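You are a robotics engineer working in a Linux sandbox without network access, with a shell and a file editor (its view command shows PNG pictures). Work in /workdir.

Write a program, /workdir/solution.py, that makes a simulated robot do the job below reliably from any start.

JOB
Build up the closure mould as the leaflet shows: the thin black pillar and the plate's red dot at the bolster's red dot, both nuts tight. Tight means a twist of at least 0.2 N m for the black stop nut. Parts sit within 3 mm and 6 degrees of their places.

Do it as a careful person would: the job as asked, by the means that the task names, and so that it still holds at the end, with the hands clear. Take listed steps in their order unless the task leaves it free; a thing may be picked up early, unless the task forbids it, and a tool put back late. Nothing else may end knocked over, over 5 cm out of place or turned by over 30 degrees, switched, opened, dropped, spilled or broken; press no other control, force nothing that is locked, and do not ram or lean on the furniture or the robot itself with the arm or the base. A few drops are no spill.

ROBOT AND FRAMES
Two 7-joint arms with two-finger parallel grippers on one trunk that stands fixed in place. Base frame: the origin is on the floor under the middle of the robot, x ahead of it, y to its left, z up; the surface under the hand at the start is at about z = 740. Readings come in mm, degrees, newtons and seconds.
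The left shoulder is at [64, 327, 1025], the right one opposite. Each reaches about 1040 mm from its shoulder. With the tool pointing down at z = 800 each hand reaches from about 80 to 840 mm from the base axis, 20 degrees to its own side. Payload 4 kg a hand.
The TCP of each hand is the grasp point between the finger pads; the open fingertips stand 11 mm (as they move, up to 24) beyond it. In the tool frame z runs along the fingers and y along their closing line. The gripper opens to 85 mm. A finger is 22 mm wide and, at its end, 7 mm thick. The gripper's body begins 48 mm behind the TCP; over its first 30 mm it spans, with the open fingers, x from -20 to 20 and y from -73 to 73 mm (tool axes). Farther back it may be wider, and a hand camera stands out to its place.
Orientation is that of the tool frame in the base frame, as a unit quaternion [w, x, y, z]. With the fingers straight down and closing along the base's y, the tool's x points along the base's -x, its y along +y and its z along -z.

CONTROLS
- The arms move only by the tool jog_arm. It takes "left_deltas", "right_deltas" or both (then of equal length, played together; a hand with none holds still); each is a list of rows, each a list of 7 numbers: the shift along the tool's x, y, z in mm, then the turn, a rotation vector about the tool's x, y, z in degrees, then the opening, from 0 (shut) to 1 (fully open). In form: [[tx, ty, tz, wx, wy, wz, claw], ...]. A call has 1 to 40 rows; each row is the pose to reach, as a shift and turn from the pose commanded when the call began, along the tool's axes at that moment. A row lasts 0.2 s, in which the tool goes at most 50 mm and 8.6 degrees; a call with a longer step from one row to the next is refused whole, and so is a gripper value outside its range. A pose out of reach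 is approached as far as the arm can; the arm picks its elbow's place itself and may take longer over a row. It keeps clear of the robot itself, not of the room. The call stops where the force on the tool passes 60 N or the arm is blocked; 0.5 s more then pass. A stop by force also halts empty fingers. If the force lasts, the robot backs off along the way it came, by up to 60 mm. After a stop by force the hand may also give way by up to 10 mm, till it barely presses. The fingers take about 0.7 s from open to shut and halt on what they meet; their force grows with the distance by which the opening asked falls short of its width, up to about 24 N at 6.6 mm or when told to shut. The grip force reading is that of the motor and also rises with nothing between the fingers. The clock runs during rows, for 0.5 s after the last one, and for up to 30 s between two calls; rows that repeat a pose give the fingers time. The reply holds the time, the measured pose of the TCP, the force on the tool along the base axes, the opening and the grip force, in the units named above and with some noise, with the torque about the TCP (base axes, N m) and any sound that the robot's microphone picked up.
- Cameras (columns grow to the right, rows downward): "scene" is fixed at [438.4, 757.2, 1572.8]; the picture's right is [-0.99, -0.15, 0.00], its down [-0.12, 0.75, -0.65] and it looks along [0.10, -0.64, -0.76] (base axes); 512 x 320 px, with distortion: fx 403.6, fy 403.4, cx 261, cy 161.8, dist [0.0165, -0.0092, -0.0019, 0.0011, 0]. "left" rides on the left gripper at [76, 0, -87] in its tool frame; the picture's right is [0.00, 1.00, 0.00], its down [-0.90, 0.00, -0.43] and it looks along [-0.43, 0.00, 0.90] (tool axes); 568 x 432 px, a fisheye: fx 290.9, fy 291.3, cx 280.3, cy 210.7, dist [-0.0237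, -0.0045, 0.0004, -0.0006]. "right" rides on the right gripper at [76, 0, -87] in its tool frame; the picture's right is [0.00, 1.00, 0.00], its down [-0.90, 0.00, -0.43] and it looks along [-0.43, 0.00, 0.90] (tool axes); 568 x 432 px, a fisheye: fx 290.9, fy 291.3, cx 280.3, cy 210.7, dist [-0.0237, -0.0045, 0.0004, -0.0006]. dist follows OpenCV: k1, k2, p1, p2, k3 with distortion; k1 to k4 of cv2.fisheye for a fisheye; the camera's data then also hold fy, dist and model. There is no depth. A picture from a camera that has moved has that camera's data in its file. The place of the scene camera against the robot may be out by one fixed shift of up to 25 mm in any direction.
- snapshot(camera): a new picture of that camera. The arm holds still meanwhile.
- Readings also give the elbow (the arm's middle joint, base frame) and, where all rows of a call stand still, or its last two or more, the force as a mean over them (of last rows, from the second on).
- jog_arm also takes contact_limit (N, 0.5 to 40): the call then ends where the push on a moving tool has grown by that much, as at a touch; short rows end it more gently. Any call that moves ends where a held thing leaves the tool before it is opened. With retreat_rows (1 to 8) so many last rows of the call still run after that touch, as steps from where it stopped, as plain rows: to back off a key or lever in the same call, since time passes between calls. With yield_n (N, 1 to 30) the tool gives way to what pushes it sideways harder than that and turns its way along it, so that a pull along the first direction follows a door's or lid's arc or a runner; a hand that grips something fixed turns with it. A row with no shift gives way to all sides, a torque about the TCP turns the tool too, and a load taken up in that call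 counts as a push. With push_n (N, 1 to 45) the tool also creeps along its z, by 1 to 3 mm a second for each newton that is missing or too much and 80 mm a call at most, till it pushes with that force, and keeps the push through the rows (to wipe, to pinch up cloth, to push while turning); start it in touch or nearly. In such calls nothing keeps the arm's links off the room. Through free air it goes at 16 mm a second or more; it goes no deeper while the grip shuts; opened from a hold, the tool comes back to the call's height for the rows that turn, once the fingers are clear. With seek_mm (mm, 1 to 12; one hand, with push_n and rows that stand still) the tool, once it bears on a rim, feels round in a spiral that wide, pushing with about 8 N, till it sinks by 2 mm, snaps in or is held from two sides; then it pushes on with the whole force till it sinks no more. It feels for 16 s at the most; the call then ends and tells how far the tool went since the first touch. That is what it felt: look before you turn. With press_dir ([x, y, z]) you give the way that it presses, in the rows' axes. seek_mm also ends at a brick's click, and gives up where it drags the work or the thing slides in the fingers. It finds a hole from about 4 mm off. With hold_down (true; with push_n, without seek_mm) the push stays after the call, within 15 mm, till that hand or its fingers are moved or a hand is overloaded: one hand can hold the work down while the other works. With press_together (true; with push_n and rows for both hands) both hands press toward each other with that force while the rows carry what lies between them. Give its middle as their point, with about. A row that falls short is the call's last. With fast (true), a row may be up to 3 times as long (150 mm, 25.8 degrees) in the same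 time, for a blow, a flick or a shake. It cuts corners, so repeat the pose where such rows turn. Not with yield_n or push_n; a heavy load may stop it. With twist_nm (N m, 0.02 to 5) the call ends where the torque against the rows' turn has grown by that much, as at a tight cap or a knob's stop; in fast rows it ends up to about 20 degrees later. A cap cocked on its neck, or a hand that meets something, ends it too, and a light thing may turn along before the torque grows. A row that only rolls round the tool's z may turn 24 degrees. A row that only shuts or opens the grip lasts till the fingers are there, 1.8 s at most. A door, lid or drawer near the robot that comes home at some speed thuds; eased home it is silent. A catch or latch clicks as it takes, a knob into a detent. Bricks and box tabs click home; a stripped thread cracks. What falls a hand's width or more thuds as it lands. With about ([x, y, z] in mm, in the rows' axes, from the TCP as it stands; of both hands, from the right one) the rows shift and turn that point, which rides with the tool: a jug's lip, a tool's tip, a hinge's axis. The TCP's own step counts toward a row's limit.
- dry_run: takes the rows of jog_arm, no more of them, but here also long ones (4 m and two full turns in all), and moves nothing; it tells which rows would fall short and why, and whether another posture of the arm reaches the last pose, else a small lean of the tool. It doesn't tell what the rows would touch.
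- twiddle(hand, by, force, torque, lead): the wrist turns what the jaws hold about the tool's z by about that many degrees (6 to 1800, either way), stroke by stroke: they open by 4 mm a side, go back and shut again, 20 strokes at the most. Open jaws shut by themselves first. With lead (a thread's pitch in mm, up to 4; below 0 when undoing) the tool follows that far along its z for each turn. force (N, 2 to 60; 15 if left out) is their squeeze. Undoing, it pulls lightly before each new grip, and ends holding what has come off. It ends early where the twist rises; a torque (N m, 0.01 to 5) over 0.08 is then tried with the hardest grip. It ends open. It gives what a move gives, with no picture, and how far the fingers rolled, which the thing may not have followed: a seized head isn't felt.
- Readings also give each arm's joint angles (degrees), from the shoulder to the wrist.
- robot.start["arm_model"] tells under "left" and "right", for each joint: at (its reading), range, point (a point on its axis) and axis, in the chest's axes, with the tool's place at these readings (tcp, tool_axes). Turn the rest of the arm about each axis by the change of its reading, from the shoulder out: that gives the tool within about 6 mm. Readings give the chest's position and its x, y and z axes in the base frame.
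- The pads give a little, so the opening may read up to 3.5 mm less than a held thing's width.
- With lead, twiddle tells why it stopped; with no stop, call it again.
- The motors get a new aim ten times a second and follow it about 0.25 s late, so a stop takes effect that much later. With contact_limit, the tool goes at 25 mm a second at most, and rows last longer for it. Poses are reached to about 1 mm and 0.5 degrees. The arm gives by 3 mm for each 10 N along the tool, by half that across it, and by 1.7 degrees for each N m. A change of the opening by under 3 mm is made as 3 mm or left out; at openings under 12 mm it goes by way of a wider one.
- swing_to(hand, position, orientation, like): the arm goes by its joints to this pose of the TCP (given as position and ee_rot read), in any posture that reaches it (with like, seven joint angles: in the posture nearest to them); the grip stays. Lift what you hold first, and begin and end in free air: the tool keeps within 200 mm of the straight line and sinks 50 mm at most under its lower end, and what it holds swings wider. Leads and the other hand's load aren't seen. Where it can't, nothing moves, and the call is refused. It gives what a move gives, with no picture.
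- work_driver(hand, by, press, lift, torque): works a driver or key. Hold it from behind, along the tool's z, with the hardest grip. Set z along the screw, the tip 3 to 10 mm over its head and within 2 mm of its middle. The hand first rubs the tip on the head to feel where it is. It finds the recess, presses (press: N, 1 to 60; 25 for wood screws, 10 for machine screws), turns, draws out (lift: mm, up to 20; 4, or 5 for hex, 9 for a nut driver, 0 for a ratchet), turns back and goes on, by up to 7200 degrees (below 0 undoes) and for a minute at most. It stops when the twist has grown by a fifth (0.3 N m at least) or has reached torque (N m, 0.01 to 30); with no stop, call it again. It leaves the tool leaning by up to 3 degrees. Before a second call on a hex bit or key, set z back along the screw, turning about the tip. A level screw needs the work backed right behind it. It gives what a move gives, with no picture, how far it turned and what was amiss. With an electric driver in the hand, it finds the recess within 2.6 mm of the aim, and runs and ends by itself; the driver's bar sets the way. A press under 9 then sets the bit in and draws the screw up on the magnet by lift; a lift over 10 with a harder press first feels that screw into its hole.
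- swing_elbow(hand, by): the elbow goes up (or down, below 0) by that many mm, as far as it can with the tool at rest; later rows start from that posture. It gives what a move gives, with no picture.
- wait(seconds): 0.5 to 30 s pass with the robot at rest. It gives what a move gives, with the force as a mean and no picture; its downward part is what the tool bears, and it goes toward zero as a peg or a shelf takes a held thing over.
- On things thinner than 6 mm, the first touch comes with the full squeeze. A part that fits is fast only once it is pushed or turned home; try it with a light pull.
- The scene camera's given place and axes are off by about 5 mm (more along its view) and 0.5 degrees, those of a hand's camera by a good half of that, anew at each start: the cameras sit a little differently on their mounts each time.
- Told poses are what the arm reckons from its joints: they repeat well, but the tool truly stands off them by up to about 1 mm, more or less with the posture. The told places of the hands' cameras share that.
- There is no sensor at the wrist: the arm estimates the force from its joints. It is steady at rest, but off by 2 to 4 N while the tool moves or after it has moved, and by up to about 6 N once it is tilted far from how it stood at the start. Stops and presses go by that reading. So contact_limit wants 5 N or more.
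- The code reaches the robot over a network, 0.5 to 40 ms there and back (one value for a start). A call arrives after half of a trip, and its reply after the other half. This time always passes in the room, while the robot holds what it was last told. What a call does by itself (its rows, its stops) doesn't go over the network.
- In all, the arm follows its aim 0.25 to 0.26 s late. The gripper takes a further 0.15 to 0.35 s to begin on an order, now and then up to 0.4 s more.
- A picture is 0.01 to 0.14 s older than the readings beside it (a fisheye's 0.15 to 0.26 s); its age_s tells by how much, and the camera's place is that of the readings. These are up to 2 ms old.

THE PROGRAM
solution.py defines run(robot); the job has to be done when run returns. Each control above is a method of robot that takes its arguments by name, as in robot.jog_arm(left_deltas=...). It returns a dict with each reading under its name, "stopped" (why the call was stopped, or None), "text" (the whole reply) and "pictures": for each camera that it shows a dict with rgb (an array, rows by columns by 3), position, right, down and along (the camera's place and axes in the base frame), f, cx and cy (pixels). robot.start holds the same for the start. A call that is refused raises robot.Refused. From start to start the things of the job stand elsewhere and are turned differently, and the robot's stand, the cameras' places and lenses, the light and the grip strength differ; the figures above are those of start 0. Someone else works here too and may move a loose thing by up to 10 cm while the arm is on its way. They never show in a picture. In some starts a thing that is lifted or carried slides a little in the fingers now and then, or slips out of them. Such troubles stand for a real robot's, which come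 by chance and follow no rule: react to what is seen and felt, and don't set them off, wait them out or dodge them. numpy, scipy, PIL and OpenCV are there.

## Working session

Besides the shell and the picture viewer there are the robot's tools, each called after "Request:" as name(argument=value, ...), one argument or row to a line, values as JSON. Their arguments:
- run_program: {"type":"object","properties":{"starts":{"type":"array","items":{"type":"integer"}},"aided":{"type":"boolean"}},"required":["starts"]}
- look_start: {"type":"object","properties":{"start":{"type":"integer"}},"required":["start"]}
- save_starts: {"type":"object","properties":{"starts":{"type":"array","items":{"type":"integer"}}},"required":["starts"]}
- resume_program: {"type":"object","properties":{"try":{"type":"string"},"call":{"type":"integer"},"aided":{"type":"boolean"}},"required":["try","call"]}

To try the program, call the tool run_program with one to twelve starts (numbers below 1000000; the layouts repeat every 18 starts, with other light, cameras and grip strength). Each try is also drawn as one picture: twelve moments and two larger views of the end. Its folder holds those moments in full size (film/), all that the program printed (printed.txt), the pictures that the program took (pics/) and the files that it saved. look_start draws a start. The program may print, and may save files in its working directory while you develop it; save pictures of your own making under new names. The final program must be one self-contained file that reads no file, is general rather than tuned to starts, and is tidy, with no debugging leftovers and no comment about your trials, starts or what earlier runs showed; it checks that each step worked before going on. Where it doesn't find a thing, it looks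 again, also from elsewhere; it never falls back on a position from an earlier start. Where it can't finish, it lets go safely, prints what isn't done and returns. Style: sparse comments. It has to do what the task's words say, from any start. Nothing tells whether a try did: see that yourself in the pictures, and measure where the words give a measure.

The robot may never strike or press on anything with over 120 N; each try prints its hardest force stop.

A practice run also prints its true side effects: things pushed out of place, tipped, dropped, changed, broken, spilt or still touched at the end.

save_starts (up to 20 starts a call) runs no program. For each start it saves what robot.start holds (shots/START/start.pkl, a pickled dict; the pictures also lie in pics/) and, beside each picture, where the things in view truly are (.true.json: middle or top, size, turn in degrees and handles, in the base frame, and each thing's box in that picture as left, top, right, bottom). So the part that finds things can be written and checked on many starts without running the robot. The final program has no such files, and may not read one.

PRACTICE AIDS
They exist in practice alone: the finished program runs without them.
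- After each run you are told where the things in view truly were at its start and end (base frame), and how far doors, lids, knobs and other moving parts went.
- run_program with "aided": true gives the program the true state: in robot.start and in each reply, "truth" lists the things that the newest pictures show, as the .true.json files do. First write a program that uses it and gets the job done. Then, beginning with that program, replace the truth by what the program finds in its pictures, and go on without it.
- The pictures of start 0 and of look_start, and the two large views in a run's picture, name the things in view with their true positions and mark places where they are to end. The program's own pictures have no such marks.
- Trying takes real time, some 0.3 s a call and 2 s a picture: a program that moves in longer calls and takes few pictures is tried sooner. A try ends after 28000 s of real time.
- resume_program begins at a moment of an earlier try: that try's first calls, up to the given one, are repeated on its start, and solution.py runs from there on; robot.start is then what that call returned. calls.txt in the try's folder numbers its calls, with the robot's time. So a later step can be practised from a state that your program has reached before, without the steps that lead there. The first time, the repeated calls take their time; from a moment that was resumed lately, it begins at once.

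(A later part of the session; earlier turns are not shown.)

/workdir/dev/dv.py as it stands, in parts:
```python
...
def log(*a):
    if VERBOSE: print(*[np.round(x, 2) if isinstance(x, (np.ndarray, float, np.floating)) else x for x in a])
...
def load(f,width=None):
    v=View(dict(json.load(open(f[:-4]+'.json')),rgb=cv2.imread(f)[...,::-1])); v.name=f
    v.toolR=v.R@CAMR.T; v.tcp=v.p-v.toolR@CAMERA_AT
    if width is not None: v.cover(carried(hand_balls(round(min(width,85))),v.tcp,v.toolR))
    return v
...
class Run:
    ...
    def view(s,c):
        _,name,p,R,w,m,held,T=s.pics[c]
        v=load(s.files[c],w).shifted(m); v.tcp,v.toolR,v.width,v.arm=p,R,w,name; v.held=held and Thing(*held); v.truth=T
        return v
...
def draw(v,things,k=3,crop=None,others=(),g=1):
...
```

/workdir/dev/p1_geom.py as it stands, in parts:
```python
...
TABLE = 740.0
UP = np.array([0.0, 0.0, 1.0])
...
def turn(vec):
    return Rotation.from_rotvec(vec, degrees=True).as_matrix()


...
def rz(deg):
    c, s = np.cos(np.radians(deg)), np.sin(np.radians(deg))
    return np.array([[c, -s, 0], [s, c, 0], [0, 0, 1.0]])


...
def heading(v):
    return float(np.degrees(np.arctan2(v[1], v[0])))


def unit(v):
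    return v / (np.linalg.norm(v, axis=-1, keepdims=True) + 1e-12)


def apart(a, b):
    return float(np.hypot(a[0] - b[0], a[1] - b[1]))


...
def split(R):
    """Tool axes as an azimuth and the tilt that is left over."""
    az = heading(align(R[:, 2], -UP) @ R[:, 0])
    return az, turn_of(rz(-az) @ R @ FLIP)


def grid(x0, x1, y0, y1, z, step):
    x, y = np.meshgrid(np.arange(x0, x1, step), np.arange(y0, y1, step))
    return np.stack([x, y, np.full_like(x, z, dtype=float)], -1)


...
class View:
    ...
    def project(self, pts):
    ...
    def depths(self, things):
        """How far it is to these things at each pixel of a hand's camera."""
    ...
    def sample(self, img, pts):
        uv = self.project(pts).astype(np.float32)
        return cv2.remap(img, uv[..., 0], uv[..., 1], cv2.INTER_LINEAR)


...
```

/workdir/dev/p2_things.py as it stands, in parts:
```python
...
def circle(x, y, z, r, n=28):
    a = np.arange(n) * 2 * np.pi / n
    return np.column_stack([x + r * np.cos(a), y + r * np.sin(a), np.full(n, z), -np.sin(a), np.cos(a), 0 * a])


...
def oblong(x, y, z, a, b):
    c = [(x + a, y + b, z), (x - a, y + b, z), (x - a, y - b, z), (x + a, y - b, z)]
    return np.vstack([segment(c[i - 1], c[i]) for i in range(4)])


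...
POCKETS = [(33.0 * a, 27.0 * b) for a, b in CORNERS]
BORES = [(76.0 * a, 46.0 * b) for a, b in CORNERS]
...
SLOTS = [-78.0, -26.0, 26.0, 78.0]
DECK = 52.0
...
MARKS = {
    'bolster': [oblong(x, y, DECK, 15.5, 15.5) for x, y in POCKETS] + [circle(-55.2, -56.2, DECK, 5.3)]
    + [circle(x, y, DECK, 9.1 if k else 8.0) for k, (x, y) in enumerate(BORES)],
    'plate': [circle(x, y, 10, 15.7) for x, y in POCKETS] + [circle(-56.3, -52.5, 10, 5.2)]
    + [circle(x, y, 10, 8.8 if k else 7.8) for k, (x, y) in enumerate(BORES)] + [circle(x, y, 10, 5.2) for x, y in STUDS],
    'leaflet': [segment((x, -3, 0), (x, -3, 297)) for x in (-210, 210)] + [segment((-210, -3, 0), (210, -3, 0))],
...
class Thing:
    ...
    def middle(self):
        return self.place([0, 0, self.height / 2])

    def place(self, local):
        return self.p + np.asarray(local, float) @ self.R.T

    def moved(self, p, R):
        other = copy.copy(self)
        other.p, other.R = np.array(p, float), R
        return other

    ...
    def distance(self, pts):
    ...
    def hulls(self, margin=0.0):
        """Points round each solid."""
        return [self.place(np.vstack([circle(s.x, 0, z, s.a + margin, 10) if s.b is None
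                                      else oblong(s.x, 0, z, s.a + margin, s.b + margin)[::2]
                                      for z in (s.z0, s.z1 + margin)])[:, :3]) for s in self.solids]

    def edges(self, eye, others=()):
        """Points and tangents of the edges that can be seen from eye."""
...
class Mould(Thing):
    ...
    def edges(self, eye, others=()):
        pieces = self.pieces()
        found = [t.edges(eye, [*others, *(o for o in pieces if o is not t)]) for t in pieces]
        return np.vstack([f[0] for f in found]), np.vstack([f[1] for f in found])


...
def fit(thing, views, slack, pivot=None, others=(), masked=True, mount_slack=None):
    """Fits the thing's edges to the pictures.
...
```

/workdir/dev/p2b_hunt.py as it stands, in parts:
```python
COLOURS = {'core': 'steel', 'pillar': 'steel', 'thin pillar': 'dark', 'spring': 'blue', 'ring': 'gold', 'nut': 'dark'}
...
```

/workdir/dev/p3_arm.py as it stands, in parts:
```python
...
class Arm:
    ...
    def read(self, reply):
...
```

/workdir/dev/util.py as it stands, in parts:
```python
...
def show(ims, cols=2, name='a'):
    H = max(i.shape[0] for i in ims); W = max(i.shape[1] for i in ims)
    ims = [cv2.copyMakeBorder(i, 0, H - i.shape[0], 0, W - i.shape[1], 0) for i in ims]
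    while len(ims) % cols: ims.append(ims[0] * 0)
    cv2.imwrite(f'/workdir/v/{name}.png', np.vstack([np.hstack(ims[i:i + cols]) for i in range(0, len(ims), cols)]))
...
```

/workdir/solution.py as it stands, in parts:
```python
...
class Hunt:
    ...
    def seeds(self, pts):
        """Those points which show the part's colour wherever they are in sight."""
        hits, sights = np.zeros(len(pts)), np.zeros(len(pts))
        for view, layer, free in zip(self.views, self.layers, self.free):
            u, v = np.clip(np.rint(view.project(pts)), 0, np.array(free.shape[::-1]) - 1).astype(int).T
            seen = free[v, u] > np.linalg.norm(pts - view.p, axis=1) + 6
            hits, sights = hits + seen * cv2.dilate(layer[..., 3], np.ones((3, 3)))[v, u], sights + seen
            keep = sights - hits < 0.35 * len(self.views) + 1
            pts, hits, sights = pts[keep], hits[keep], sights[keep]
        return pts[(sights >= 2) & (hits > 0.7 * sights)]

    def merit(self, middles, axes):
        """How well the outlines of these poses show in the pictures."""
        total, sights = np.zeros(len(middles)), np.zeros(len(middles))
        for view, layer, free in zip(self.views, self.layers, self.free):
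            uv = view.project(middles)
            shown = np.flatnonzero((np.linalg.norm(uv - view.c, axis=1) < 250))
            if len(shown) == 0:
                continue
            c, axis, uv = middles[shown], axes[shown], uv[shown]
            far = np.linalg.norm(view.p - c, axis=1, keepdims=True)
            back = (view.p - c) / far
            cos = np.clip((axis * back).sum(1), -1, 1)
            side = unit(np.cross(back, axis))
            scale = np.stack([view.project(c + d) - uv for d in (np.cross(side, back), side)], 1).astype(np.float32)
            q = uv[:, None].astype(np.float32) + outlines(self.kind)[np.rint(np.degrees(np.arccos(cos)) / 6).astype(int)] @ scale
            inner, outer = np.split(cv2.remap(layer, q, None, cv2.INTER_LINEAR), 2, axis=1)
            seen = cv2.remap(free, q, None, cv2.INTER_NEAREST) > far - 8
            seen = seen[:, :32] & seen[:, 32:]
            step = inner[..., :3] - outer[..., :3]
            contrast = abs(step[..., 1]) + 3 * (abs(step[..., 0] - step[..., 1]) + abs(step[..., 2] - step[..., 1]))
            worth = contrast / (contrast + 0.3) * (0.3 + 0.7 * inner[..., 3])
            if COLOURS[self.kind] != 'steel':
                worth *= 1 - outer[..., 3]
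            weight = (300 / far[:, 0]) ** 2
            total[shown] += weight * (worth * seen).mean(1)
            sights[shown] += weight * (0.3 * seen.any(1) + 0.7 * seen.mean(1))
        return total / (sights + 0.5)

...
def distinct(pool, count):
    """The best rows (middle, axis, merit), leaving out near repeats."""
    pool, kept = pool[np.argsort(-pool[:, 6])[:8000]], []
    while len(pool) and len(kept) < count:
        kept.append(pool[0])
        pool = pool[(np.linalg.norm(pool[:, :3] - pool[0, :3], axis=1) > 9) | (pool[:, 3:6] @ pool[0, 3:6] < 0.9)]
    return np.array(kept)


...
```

View /workdir/v/a.png

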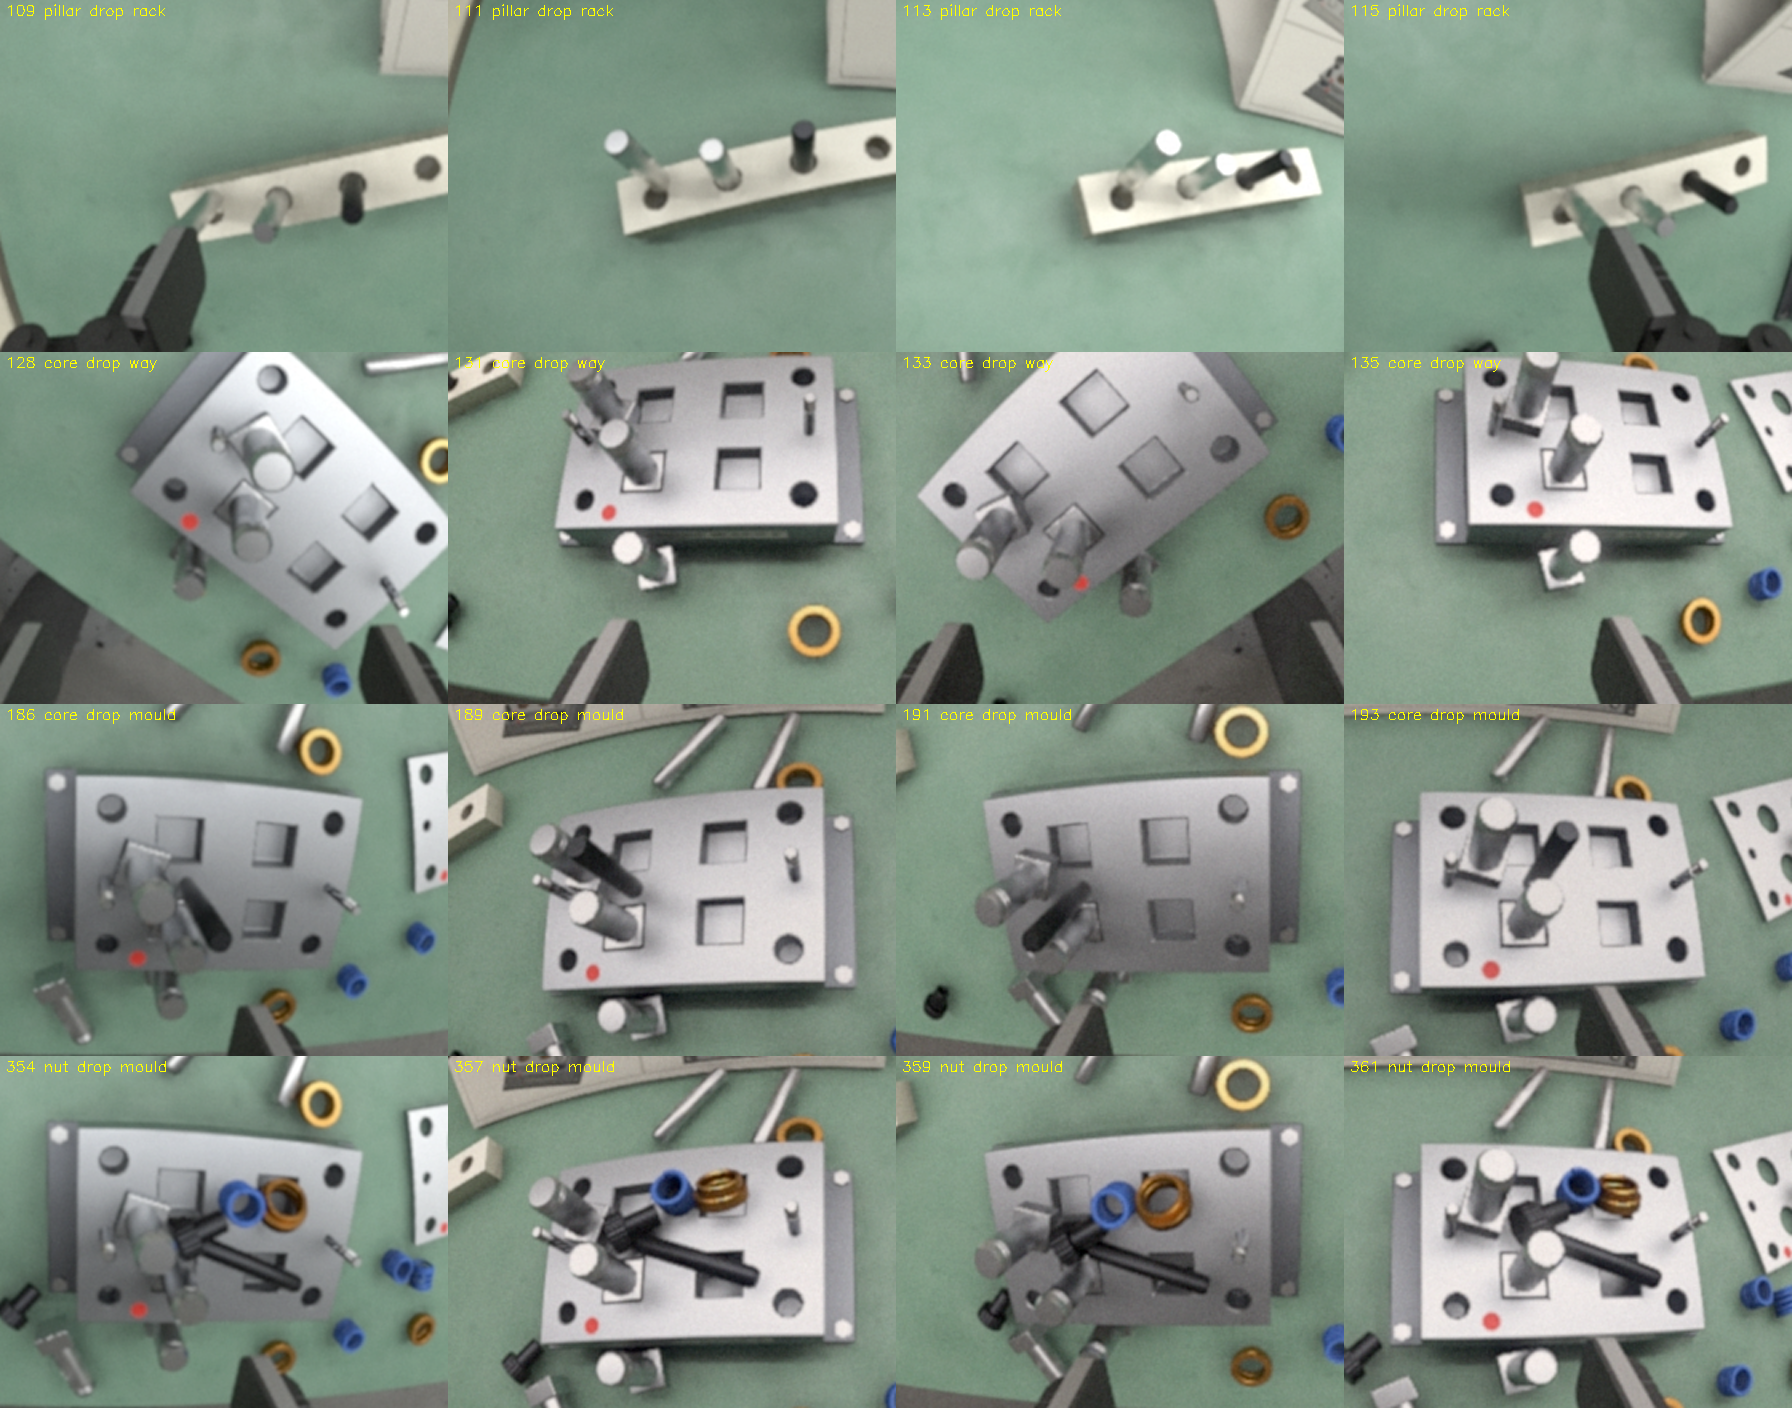

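```bash
cd /workdir/dev; cat > mkcases.py <<'EOF'
from dv import *
import dv; dv.VERBOSE=False
NAMES = {'mould core': 'core', 'guide pillar': 'pillar', 'thin black pillar': 'thin pillar', 'die spring': 'spring', 'stripper ring': 'ring'}
def tl(T): return T['things'] if isinstance(T,dict) else T
cases=[]
for s in (0,1,7,10):
    r=Run(f'009_start{s}'); cs=sorted(r.pics); junk={}
    stock=[ts for c,tag,ts in r.notes if tag=='stock'][0]
    prev={}
    for c,tag,ts in r.notes:
        if not tag.startswith('drop'): continue
        ks=[k for k in cs if k>c][:4]; views=[r.view(k) for k in ks]
        T={}
        for k in ks:
            for t in tl(r.pics[k][-1]): 
                if not any(np.linalg.norm(np.array(t['centre'])-q)<8 for q in T): T[tuple(t['centre'])]=t
        known=[t for t in ts[1:]]
        fixed=[t for t in known if t.kind in ('bolster','leaflet','stand','rack','plate','nut')]
        things=[]
        for q,t in T.items():
            kind=NAMES[t['name']]
            if q[2]<700: continue
            m=[k for k in known if k.kind==kind and np.linalg.norm(k.middle-q)<5 and t['tilt']<8]
            if m: things.append(m[0]); m[0].new=False; continue
            key=(q,t['yaw'],t['tilt'])
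            old=[v for k,v in junk.items() if v.kind==kind and np.linalg.norm(np.array(k[0])-q)<5 and abs(k[2]-t['tilt'])<5]
            if old: things.append(copy.copy(old[-1])); things[-1].new=False; continue
            best=None
            for yaw in ([t['yaw']] if t['tilt']<3 else range(0,360,12)):
                R=rz(yaw)@turn([0,t['tilt'],0]); th=Thing(kind,[0,0,0],R); th=th.moved(np.array(q)-th.middle-[1,0,0],R)
                g=fit(th,views,[1,1,.7,0,0,4 if t['tilt']>=3 else 0],others=fixed)[0]
                if best is None or g.share>best.share: best=g
            junk[key]=best; best.new=True; things.append(best)
        things+=[k for k in known if k.kind in COLOURS and k.kind!='nut' and not any(np.linalg.norm(k.middle-t.middle)<8 for t in things) and min(v.sample(v.open,k.middle[None,None])[0,0] for v in views)<.5]
        tg=[t for t in things if t.kind==ts[0].kind and getattr(t,'new',False)]
        tg=min(tg,key=lambda t:apart(t.middle,ts[0].middle)) if tg else None
        P=lambda t:(t.kind,t.p,t.R)
        cases.append(dict(run=f'009_start{s}',ks=ks,tag=tag,kind=ts[0].kind,drop=ts[0].middle,target=tg and P(tg),known=[P(t) for t in fixed+things if t is not tg]))
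        print(len(cases)-1,s,c,ts[0].kind,tag,tg and (np.round(tg.middle),round(np.degrees(np.arccos(tg.R[2,2]))),round(tg.share,2),round(apart(tg.middle,ts[0].middle))),flush=True)
pickle.dump(cases,open('cases.pkl','wb'))
EOF
time python mkcases.py
```

```text
0 0 97 core drop mould (array([631.,  54., 805.]), 96, 0.51, 17)
1 0 115 pillar drop mould (array([651., 112., 817.]), 64, 0.61, 27)
2 0 132 pillar drop rack (array([702., 403., 788.]), 0, 0.58, 20)
3 0 149 pillar drop mould (array([670., 269., 748.]), 90, 0.55, 129)
4 0 166 thin pillar drop mould (array([623., 150., 834.]), 0, 0.64, 26)
5 0 191 spring drop here (array([ 682., -102.,  752.]), 0, 0.7, 8)
6 0 210 spring drop way (array([ 541., -184.,  753.]), 0, 0.7, 2)
7 0 227 spring drop mould (array([751.,  74., 753.]), 90, 0.54, 94)
8 0 248 spring drop way (array([530., -10., 753.]), 180, 0.58, 63)
9 0 268 ring drop here (array([ 584., -105.,  748.]), 0, 0.71, 1)
10 0 286 ring drop way (array([ 518., -108.,  748.]), 180, 0.59, 103)
11 0 304 ring drop mould None
12 0 323 ring drop way (array([ 628., -102.,  748.]), 0, 0.73, 30)
13 0 341 nut drop way None
14 0 359 plate drop way None
15 1 68 core drop mould (array([650.,  27., 828.]), 0, 0.52, 40)
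16 1 87 pillar drop mould (array([771., -26., 748.]), 90, 0.27, 101)
17 1 107 pillar drop rack (array([732., 357., 812.]), 0, 0.54, 9)
18 1 126 core drop way (array([552.,  -1., 776.]), 0, 0.52, 30)
19 1 145 pillar drop mould (array([777., -18., 748.]), 90, 0.26, 134)
20 1 164 thin pillar drop mould (array([635.,  -4., 834.]), 0, 0.39, 25)
21 1 184 core drop mould (array([512.,  74., 754.]), 93, 0.41, 118)
22 1 202 spring drop here (array([ 533., -184.,  753.]), 0, 0.61, 4)
23 1 219 spring drop way (array([ 596., -255.,  753.]), 90, 0.56, 70)
24 1 236 spring drop mould (array([653., -51., 805.]), 0, 0.54, 25)
25 1 255 spring drop way (array([ 603., -219.,  752.]), 0, 0.67, 2)
26 1 280 ring drop here (array([ 509., -113.,  748.]), 0, 0.76, 1)
27 1 300 ring drop way (array([ 534., -282.,  748.]), 0, 0.76, 30)
28 1 317 ring drop mould (array([665., -63., 803.]), 140, 0.58, 9)
29 1 335 nut drop way None
30 1 352 nut drop mould None
31 1 370 plate drop mould None
32 7 97 core drop mould (array([754., 193., 754.]), 93, 0.61, 104)
33 7 116 pillar drop mould (array([631., 404., 747.]), 90, 0.46, 370)
34 7 135 pillar drop rack (array([754., 346., 812.]), 0, 0.77, 33)
35 7 152 pillar drop mould (array([685.,  37., 800.]), 90, 0.61, 20)
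36 7 171 thin pillar drop mould (array([716.,  35., 808.]), 76, 0.56, 51)
37 7 189 spring drop here (array([ 615., -498.,  752.]), 0, 0.72, 7)
38 7 206 spring drop way (array([ 644., -321.,  752.]), 0, 0.56, 95)
39 7 223 spring drop mould (array([607.,  -2., 753.]), 90, 0.49, 79)
40 7 241 ring drop here (array([588.,  32., 748.]), 0, 0.8, 2)
41 7 259 ring drop way (array([ 606., -175.,  747.]), 0, 0.79, 21)
42 7 277 ring drop mould (array([560., -57., 748.]), 180, 0.66, 90)
43 7 295 ring drop way (array([ 644., -180.,  747.]), 0, 0.77, 23)
44 7 313 nut drop way None
45 7 337 nut drop mould None
46 7 355 plate drop mould None
47 10 67 core drop mould (array([586.,  58., 828.]), 0, 0.49, 38)
48 10 84 pillar drop mould (array([618.,  78., 799.]), 90, 0.46, 15)
49 10 101 pillar drop rack (array([758., 267., 748.]), 90, 0.52, 128)
50 10 119 core drop way (array([695.,  47., 753.]), 93, 0.46, 54)
51 10 137 pillar drop mould (array([617.,  74., 800.]), 90, 0.5, 8)
52 10 154 thin pillar drop mould (array([546.,  70., 799.]), 90, 0.59, 31)
53 10 172 core drop mould (array([625.,   3., 829.]), 0, 0.59, 13)
54 10 189 spring drop here (array([ 503., -121.,  751.]), 0, 0.62, 8)
55 10 211 spring drop way (array([ 540., -150.,  751.]), 0, 0.64, 6)
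56 10 233 spring drop mould None
57 10 252 spring drop way (array([ 525., -193.,  752.]), 90, 0.57, 162)
58 10 271 ring drop here (array([ 526., -312.,  747.]), 0, 0.74, 10)
59 10 288 ring drop way (array([ 505., -163.,  748.]), 180, 0.62, 46)
60 10 305 ring drop mould (array([473.,  11., 747.]), 0, 0.7, 76)
61 10 324 ring drop way (array([515.,   6., 757.]), 90, 0.56, 19)
62 10 343 nut drop way None
63 10 360 nut drop mould None
64 10 378 plate drop mould None
real	1m4.575s
user	2m4.545s
sys	0m0.305s
```

```bash
cd /workdir/dev; cat > p2b_hunt.py <<'EOF'


# ---------------------------------------------------------------- finding fallen parts

COLOURS = {'core': 'steel', 'pillar': 'steel', 'thin pillar': 'dark', 'spring': 'blue', 'ring': 'gold', 'nut': 'dark'}
RIM, FACE = 32, 12


@functools.lru_cache(maxsize=None)
def outlines(kind):
    """Points either side of a part's outline and of its near end's rim, seen from every sixth degree off its axis."""
    found = []
    for tilt in range(0, 181, 6):
        part, mask = Thing(kind, [0, 0, 0], turn([0, tilt, 0])), np.zeros((400, 400), np.uint8)
        part.p = -part.middle
        for hull in part.hulls():
            cv2.fillConvexPoly(mask, cv2.convexHull(np.rint(4 * hull[:, :2] + 200).astype(np.int32)), 1)
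        line = (cv2.findContours(mask, cv2.RETR_EXTERNAL, cv2.CHAIN_APPROX_NONE)[0][0][:, 0] - 200) / 4
        k = np.arange(RIM) * len(line) // RIM
        out = 2.3 * unit(line[(k + 8) % len(line)] - line[k - 8])[:, ::-1] * [-1, 1]
        rays = np.dstack([np.repeat((line[k] - out / 3)[:, None], 100, 1), np.tile(np.arange(50, -50, -1), (RIM, 1))])
        depth = 50 - np.maximum(part.distance(rays), 0).argmin(1)
        end, z = (part.solids[-1], part.height) if tilt < 90 else (part.solids[0], 0)
        found.append(np.vstack([pts for sign in (-1, 1) for pts in (
            np.column_stack([line[k] + sign * out, depth]), part.place(circle(0, 0, z, end.a + 2.3 * sign, FACE)[:, :3]))]))
    return np.array(found, np.float32)


class Relief:
    """The heights at which a falling thing meets the bench or these things."""

    def __init__(self, things):
        self.z = np.full((1500, 1500), TABLE, np.float32)
        for thing in sorted(things, key=lambda t: t.kind != 'bolster'):
            for hull in thing.hulls():
                patch_ = cv2.fillConvexPoly(np.zeros(self.z.shape, np.uint8), cv2.convexHull(self.cells(hull)), 1) > 0
                self.z[patch_] = np.maximum(self.z[patch_], hull[:, 2].max() if thing.kind != 'leaflet' else 0)
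            holes = {'bolster': [(oblong(x, y, DECK - 16, 14, 14)) for x, y in POCKETS] + [circle(x, y, DECK - 25, 7) for x, y in BORES],
                     'rack': [circle(x, 0, 6, 7) for x in SLOTS]}
            for hole in holes.get(thing.kind, []):
                rim = thing.place(hole[:, :3])
                cv2.fillConvexPoly(self.z, cv2.convexHull(self.cells(rim)), rim[0, 2])
        self.low = cv2.erode(self.z, np.ones((3, 3)))

    @staticmethod
    def cells(pts):
        return np.clip(np.rint(pts[..., :2] / 2 + 750), 0, 1499).astype(np.int32)

    def rest(self, part, middles, axes):
        """The lowest and the highest level at which a part's middle can come to rest."""
        spots = [(z - part.height / 2, s.a * share) for s in part.solids
                 for z, share in itertools.product(np.linspace(s.z0, s.z1, int((s.z1 - s.z0) / 15) + 2), (1, -0.6))]
        along, radius = np.array(spots).T
        down = unit(axes * axes[:, 2:] - UP)
        under = along[:, None] * axes[:, None] + radius[:, None] * down[:, None]
        x, y = np.moveaxis(self.cells(middles[:, None] + under), -1, 0)
        return (self.low[y, x] - under[..., 2]).max(1), (self.z[y, x] - under[..., 2]).max(1)


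class Hunt:
    """Searches pictures for a round part in any pose in which it can rest."""

    def __init__(self, views, kind, known):
        self.views, self.part, self.relief = views, Thing(kind, [0, 0, 0]), Relief(known)
        self.layers, self.free = [], []
        for view in views:
            depth = view.depths(known)
            explained = (cv2.morphologyEx(depth, cv2.MORPH_GRADIENT, np.ones((3, 3))) > 12).astype(np.float32)
            for thing in (t for t in known if t.kind in MARKS or t.kind == 'core'):
                for u, v in view.project(thing.edges(view.p, known)[0]).astype(int):
                    cv2.circle(explained, (u, v), 2, 1, -1)
            self.layers.append(np.dstack([np.log(cv2.GaussianBlur(view.rgb, (0, 0), 1.0) + 20), view.maps[COLOURS[kind]]]))
            self.free.append(np.dstack([depth * view.open, cv2.GaussianBlur(explained, (0, 0), 1.2)]))

    def seeds(self, pts):
        """Those points which show the part's colour wherever they are in sight."""
        hits, sights = np.zeros(len(pts)), np.zeros(len(pts))
        for view, layer, free in zip(self.views, self.layers, self.free):
            u, v = np.clip(np.rint(view.project(pts)), 0, np.array(view.open.shape[::-1]) - 1).astype(int).T
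            seen = free[v, u, 0] > np.linalg.norm(pts - view.p, axis=1) + 8
            hits, sights = hits + seen * cv2.dilate(layer[..., 3], np.ones((3, 3)))[v, u], sights + seen
            keep = sights - hits < 0.3 * len(self.views) + 0.5
            pts, hits, sights = pts[keep], hits[keep], sights[keep]
        return pts[(sights >= 2) & (hits > 0.7 * sights)]

    def merit(self, middles, axes):
        """How well the outlines of these poses show in the pictures."""
        total, sights = np.zeros(len(middles)), np.zeros(len(middles))
        for view, layer, free in zip(self.views, self.layers, self.free):
            uv = view.project(middles)
            shown = np.flatnonzero(np.linalg.norm(uv - view.c, axis=1) < 250)
            if len(shown) == 0:
                continue
            c, axis, uv = middles[shown], axes[shown], uv[shown]
            far = np.linalg.norm(view.p - c, axis=1, keepdims=True)
            back = (view.p - c) / far
            cos = np.clip((axis * back).sum(1), -1, 1)
            side = unit(np.cross(back, axis))
            scale = np.stack([view.project(c + d) - uv for d in (np.cross(side, back), side)], 1).astype(np.float32)
            pts = outlines(self.part.kind)[np.rint(np.degrees(np.arccos(cos)) / 6).astype(int)]
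            reach = far.astype(np.float32) - pts[..., 2]
            q = (uv[:, None] + pts[..., :2] @ scale * (far / reach)[..., None]).astype(np.float32)
            inner, outer = np.split(cv2.remap(layer, q, None, cv2.INTER_LINEAR), 2, axis=1)
            depth, explained = np.moveaxis(cv2.remap(free, q, None, cv2.INTER_NEAREST), -1, 0)
            seen = np.minimum(*np.split(depth > reach - 4, 2, axis=1)) * (1 - P[0] * np.maximum(*np.split(explained, 2, axis=1)))
            step = inner[..., :3] - outer[..., :3]
            contrast = abs(step[..., 1]) + P[1] * (abs(step[..., 0] - step[..., 1]) + abs(step[..., 2] - step[..., 1]))
            worth = contrast / (contrast + P[2])
            if COLOURS[self.part.kind] == 'steel':
                worth *= 1 - P[3] + P[3] * inner[..., 3]
                seen[:, RIM:] *= P[4] * cos[:, None] ** 2
            else:
                worth *= inner[..., 3] * (1 - outer[..., 3])
                seen[:, RIM:] = 0
            weight = (300 / far[:, 0]) ** 2
            total[shown] += weight * (worth * seen).sum(1)
            sights[shown] += weight * (P[5] * RIM * seen.any(1) + (1 - P[5]) * seen.sum(1))
        return total / (sights + P[6] * RIM)

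    def rated(self, middles, axes):
        low, high = self.relief.rest(self.part, middles, axes)
        middles[:, 2] = np.clip(middles[:, 2], low - 1, np.minimum(high, low + 30) + 1)
        return np.column_stack([middles, axes, self.merit(middles, axes)])

    def best(self, pts, count):
        """The likeliest poses near these points."""
        seeds, rng, part, n = self.seeds(pts), np.random.default_rng(0), self.part, 20000
        log('  seeds', len(pts), len(seeds))
        if len(seeds) == 0:
            return []
        pool = []
        for _ in range(int(np.clip(len(seeds) / 500, 2, 16))):
            middles = seeds[rng.integers(len(seeds), size=n)] + rng.normal(0, 8 if part.height < 30 else 3, (n, 3))
            squash = np.array([[1, 1, 0.05], [1, 1, 0.05], [1, 1, 1], [1, 1, 0.5], [0.002, 0.002, 1]])[np.arange(n) % 5]
            pool.append(self.rated(middles * [1, 1, 0], unit(rng.normal(size=(n, 3)) * squash)))
        pool = np.vstack(pool)
        for size, kept in ((1.0, 160), (0.7, 80), (0.5, 50), (0.3, 30), (0.2, 20)):
            pool = np.repeat(distinct(pool, kept), 100, 0)
            noise = size * rng.normal(size=(len(pool), 7)) * (np.arange(len(pool)) % 100 > 0)[:, None]
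            pool = self.rated(pool[:, :3] + 3 * noise[:, :3] + 0.12 * part.height * noise[:, 6:] * pool[:, 3:6],
                              unit(pool[:, 3:6] + 5 / part.size * noise[:, 3:6] * (np.arange(len(pool)) % 2)[:, None]))
        found = []
        for row in distinct(pool, count):
            R = rz(heading(row[3:6])) @ turn([0, np.degrees(np.arccos(row[5])), 0])
            found.append(part.moved(row[:3] - part.height / 2 * row[3:6], R))
            found[-1].score = row[6]
        return found


def distinct(pool, count):
    """The best rows (middle, axis, merit), leaving out near repeats."""
    pool, kept = pool[np.argsort(-pool[:, 6])[:8000]], []
    while len(pool) and len(kept) < count:
        kept.append(pool[0])
        pool = pool[(np.linalg.norm(pool[:, :3] - pool[0, :3], axis=1) > 9) | (pool[:, 3:6] @ pool[0, 3:6] < 0.9)]
    return np.array(kept)


P = [0.8, 3, 0.2, 0.5, 2.0, 0.3, 0.4]
EOF
cat > t20.py <<'EOF'
from dv import *
import dv,sys; dv.VERBOSE=False
cv2.setNumThreads(1)
cases=pickle.load(open('cases.pkl','rb')); runs={}
def setup(i):
    c=cases[i]
    r=runs.setdefault(c['run'],None) or Run(c['run']); runs[c['run']]=r
    return c,[r.view(k) for k in c['ks']],[Thing(*t) for t in c['known']],c['target'] and Thing(*c['target'])
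def err(f,t):
    d=f.R[:,2]@t.R[:,2]
    if f.kind in('pillar','thin pillar','spring'): d=abs(d)
    return np.linalg.norm(f.middle-t.middle),np.degrees(np.arccos(np.clip(d,-1,1)))
def region(c,half=260):
    x,y,_=c['drop']
    return np.vstack([grid(x-half,x+half,y-half,y+half,TABLE+z,4).reshape(-1,3) for z in range(8,130,4)])
def one(i):
    c,views,known,tg=setup(i)
    if tg is None: return ''
    t0=time.time(); h=Hunt(views,c['kind'],known); F=h.best(region(c),8)
    true=h.merit(tg.middle[None],tg.R[None,:,2])[0]
    return f"{i} {c['kind']} z{tg.middle[2]:.0f} t{np.degrees(np.arccos(tg.R[2,2])):.0f} true {true:.2f} | "+' '.join('%.2f:%.0f/%.0f'%(f.score,*err(f,tg)) for f in F[:5])+f' {time.time()-t0:.0f}s'
if __name__=='__main__':
    import multiprocessing as mp
    sel=[int(a) for a in sys.argv[1:]] or range(len(cases))
    with mp.Pool(2) as p:
        for l in p.imap(one,sel):
            if l: print(l,flush=True)
EOF
export OMP_NUM_THREADS=1 OPENBLAS_NUM_THREADS=1; time python t20.py
```

```text
0 core z805 t96 true 0.47 | 0.57:214/82 0.56:250/116 0.56:218/66 0.55:244/101 0.55:239/107 7s
1 pillar z817 t64 true 0.51 | 0.59:231/68 0.58:66/65 0.57:209/43 0.57:224/37 0.57:225/41 7s
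2 pillar z788 t0 true 0.59 | 0.68:248/40 0.67:247/39 0.65:249/30 0.65:257/49 0.65:263/26 6s
3 pillar z748 t90 true 0.45 | 0.59:357/76 0.59:86/79 0.58:235/89 0.57:228/86 0.57:256/66 6s
4 thin pillar z834 t0 true 0.49 | 0.51:1/1 0.50:1/0 0.38:153/90 0.38:151/75 0.38:153/90 4s
5 spring z752 t0 true 0.80 | 0.80:1/5 0.79:1/4 0.69:2/85 0.69:3/81 0.68:2/86 2s
6 spring z753 t0 true 0.80 | 0.80:1/2 0.80:1/5 0.70:2/84 0.70:3/83 0.70:2/85 2s
7 spring z753 t90 true 0.73 | 0.77:1/11 0.76:3/7 0.75:3/18 0.72:3/20 0.66:1/85 2s
8 spring z753 t180 true 0.71 | 0.73:1/6 0.72:1/10 0.69:2/19 0.68:3/21 0.64:1/87 2s
9 ring z748 t0 true 0.74 | 0.76:7/158 0.75:7/160 0.75:2/8 0.75:7/157 0.74:5/29 2s
10 ring z748 t180 true 0.77 | 0.77:1/6 0.73:2/180 0.63:5/21 0.62:5/22 0.55:7/29 2s
12 ring z748 t0 true 0.73 | 0.76:7/153 0.76:3/13 0.76:4/16 0.76:7/156 0.75:4/21 2s
15 core z828 t0 true 0.59 | 0.60:3/6 0.57:6/13 0.55:13/21 0.53:16/28 0.52:12/18 7s
16 pillar z748 t90 true 0.45 | 0.58:8/10 0.57:8/9 0.55:89/67 0.55:7/12 0.54:20/9 6s
17 pillar z812 t0 true 0.58 | 0.60:2/1 0.59:1/1 0.59:243/21 0.57:244/24 0.55:13/19 6s
18 core z776 t0 true 0.66 | 0.70:2/4 0.62:11/18 0.60:9/14 0.58:8/13 0.53:17/155 7s
19 pillar z748 t90 true 0.48 | 0.58:6/7 0.57:7/7 0.54:17/8 0.54:8/10 0.54:9/15 6s
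20 thin pillar z834 t0 true 0.39 | 0.45:1/2 0.44:1/3 0.29:235/90 0.29:212/17 0.27:220/90 7s
21 core z754 t93 true 0.46 | 0.51:8/19 0.50:323/69 0.49:336/103 0.48:341/96 0.48:350/84 6s
22 spring z753 t0 true 0.80 | 0.80:1/4 0.80:0/3 0.71:2/83 0.70:2/84 0.70:2/86 2s
23 spring z753 t90 true 0.78 | 0.78:1/1 0.78:2/3 0.69:3/32 0.69:2/29 0.68:2/34 2s
24 spring z805 t0 true 0.72 | 0.71:1/8 0.70:1/4 0.65:3/81 0.65:3/80 0.63:2/20 2s
25 spring z752 t0 true 0.79 | 0.79:1/5 0.78:1/2 0.67:3/83 0.67:2/89 0.67:2/83 2s
26 ring z748 t0 true 0.73 | 0.75:3/19 0.75:4/19 0.75:7/158 0.74:6/161 0.73:7/152 2s
27 ring z748 t0 true 0.75 | 0.77:7/158 0.77:8/155 0.77:3/16 0.77:3/15 0.77:8/155 2s
28 ring z803 t140 true 0.55 | 0.53:7/161 0.53:4/11 0.52:4/61 0.51:3/41 0.51:3/41 2s
32 core z754 t93 true 0.45 | 0.57:210/62 0.56:216/65 0.56:207/69 0.55:10/23 0.55:227/67 6s
33 pillar z747 t90 true 0.35 | 0.57:426/70 0.56:474/70 0.55:466/75 0.55:487/67 0.55:456/84 6s
34 pillar z812 t0 true 0.56 | 0.58:216/32 0.57:216/28 0.57:1/1 0.57:83/41 0.57:114/13 6s
35 pillar z800 t90 true 0.47 | 0.59:222/68 0.58:238/73 0.57:242/71 0.56:224/71 0.56:238/74 7s
36 thin pillar z808 t76 true 0.49 | 0.50:0/0 0.49:1/1 0.40:8/0 0.40:9/2 0.39:124/70 3s
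37 spring z752 t0 true 0.80 | 0.80:1/4 0.80:1/3 0.70:2/81 0.70:2/83 0.69:2/81 2s
38 spring z752 t0 true 0.76 | 0.76:2/5 0.76:1/2 0.68:2/27 0.65:3/86 0.65:2/88 2s
39 spring z753 t90 true 0.47 | 0.55:2/27 0.54:2/18 0.54:1/12 0.53:4/25 0.48:4/40 2s
40 ring z748 t0 true 0.62 | 0.65:3/13 0.63:7/152 0.63:5/27 0.63:7/159 0.63:7/155 2s
41 ring z747 t0 true 0.72 | 0.73:7/159 0.73:6/156 0.73:7/161 0.73:1/4 0.72:6/156 2s
42 ring z748 t180 true 0.70 | 0.73:3/11 0.70:2/180 0.67:4/15 0.62:7/28 0.59:6/154 2s
43 ring z747 t0 true 0.66 | 0.67:6/157 0.67:6/166 0.66:1/4 0.66:5/161 0.64:7/155 2s
47 core z828 t0 true 0.52 | 0.53:2/2 0.53:238/153 0.52:234/163 0.52:243/160 0.52:272/154 6s
48 pillar z799 t90 true 0.47 | 0.55:213/88 0.55:214/89 0.55:195/71 0.55:200/77 0.54:210/86 6s
49 pillar z748 t90 true 0.38 | 0.57:81/80 0.57:57/74 0.57:90/66 0.56:92/63 0.56:99/60 7s
50 core z753 t93 true 0.49 | 0.55:222/62 0.54:176/69 0.54:8/18 0.54:213/64 0.54:186/60 7s
51 pillar z800 t90 true 0.48 | 0.56:20/1 0.55:25/18 0.55:27/23 0.55:36/28 0.55:210/85 7s
52 thin pillar z799 t90 true 0.46 | 0.49:1/1 0.48:1/2 0.41:9/3 0.40:11/3 0.39:8/11 5s
53 core z829 t0 true 0.57 | 0.59:3/5 0.55:11/18 0.54:51/124 0.52:215/151 0.52:32/34 7s
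54 spring z751 t0 true 0.80 | 0.80:2/3 0.80:1/3 0.69:1/87 0.69:2/82 0.69:1/88 2s
55 spring z751 t0 true 0.80 | 0.80:1/1 0.80:1/0 0.69:2/85 0.68:3/84 0.68:3/82 2s
57 spring z752 t90 true 0.71 | 0.75:1/3 0.75:3/3 0.65:4/24 0.65:3/27 0.63:2/89 2s
58 ring z747 t0 true 0.44 | 0.47:4/166 0.47:5/164 0.45:1/1 0.44:9/58 0.44:9/61 2s
59 ring z748 t180 true 0.65 | 0.66:1/0 0.51:1/180 0.43:7/26 0.41:6/26 0.39:6/27 2s
60 ring z747 t0 true 0.71 | 0.73:3/10 0.72:6/158 0.72:6/158 0.70:6/164 0.70:7/155 2s
61 ring z757 t90 true 0.58 | 0.60:1/6 0.53:2/174 0.41:2/144 0.41:1/128 0.40:5/111 2s
real	1m44.647s
user	3m10.974s
sys	0m14.350s
```

```bash
cd /workdir/dev; python - <<'EOF'
s=open('p2b_hunt.py').read()
s=s.replace("""            self.free.append(np.dstack([depth * view.open,""","""            depth *= cv2.erode(view.depths([t for t in known if t.kind in ('leaflet', 'stand')]), np.ones((7, 7))) > 5000
            self.free.append(np.dstack([depth * view.open,""")
open('p2b_hunt.py','w').write(s)
EOF
export OMP_NUM_THREADS=1 OPENBLAS_NUM_THREADS=1; time python t20.py 0 1 2 3 15 16 17 18 19 21 32 34 35 47 48 49 50 51 53
cat > t21.py <<'EOF'
from t20 import *
ims=[]
for i in map(int,sys.argv[1:]):
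    c,views,known,tg=setup(i)
    F=Hunt(views,c['kind'],known).best(region(c),8)
    for v in views: ims.append(draw(v,[F[0],tg],k=2,crop=105,g=.8))
show(ims,4)
EOF
```

```text
0 core z805 t96 true 0.47 | 0.51:4/39 0.50:2/4 0.50:29/105 0.49:5/150 0.49:27/68 7s
1 pillar z817 t64 true 0.51 | 0.58:66/66 0.55:65/66 0.53:2/2 0.52:2/3 0.52:19/43 7s
2 pillar z788 t0 true 0.59 | 0.68:248/37 0.67:247/36 0.66:268/27 0.66:251/42 0.65:249/35 5s
3 pillar z748 t90 true 0.45 | 0.59:236/87 0.56:236/88 0.54:98/85 0.53:171/88 0.52:90/83 6s
15 core z828 t0 true 0.59 | 0.60:1/1 0.56:178/134 0.55:8/15 0.55:10/18 0.54:10/15 7s
16 pillar z748 t90 true 0.42 | 0.62:225/82 0.62:228/84 0.62:224/82 0.60:226/84 0.56:6/10 7s
17 pillar z812 t0 true 0.58 | 0.60:2/3 0.59:2/1 0.56:15/22 0.56:13/19 0.54:15/21 6s
18 core z776 t0 true 0.66 | 0.69:3/5 0.63:7/13 0.61:12/19 0.60:11/16 0.60:7/10 7s
19 pillar z748 t90 true 0.46 | 0.62:217/80 0.61:219/81 0.60:220/80 0.55:4/7 0.55:208/81 7s
21 core z754 t93 true 0.46 | 0.52:270/102 0.51:9/23 0.50:271/92 0.47:11/157 0.47:2/1 7s
32 core z754 t93 true 0.45 | 0.55:11/23 0.50:33/92 0.50:29/101 0.49:2/4 0.48:28/111 7s
34 pillar z812 t0 true 0.56 | 0.59:12/15 0.57:217/28 0.57:1/1 0.56:218/28 0.56:199/22 6s
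35 pillar z800 t90 true 0.47 | 0.57:92/85 0.55:88/83 0.51:39/66 0.51:40/64 0.50:34/60 7s
47 core z828 t0 true 0.52 | 0.54:2/2 0.50:8/13 0.50:6/180 0.49:11/19 0.49:12/8 7s
48 pillar z799 t90 true 0.47 | 0.51:4/6 0.50:4/17 0.48:13/42 0.48:14/16 0.48:6/21 7s
49 pillar z748 t90 true 0.30 | 0.53:247/52 0.52:248/55 0.52:261/58 0.51:248/49 0.51:249/46 7s
50 core z753 t93 true 0.49 | 0.57:213/50 0.54:9/18 0.51:127/90 0.51:211/55 0.51:160/96 7s
51 pillar z800 t90 true 0.48 | 0.55:31/31 0.55:32/31 0.55:23/13 0.54:18/50 0.54:18/50 7s
53 core z829 t0 true 0.57 | 0.58:1/0 0.56:12/17 0.54:57/57 0.54:9/16 0.53:59/111 6s
real	1m6.814s
user	1m57.663s
sys	0m8.945s
```

```bash
cd /workdir/dev; python t21.py 1 3 16 35
```

```text
(no output)
```

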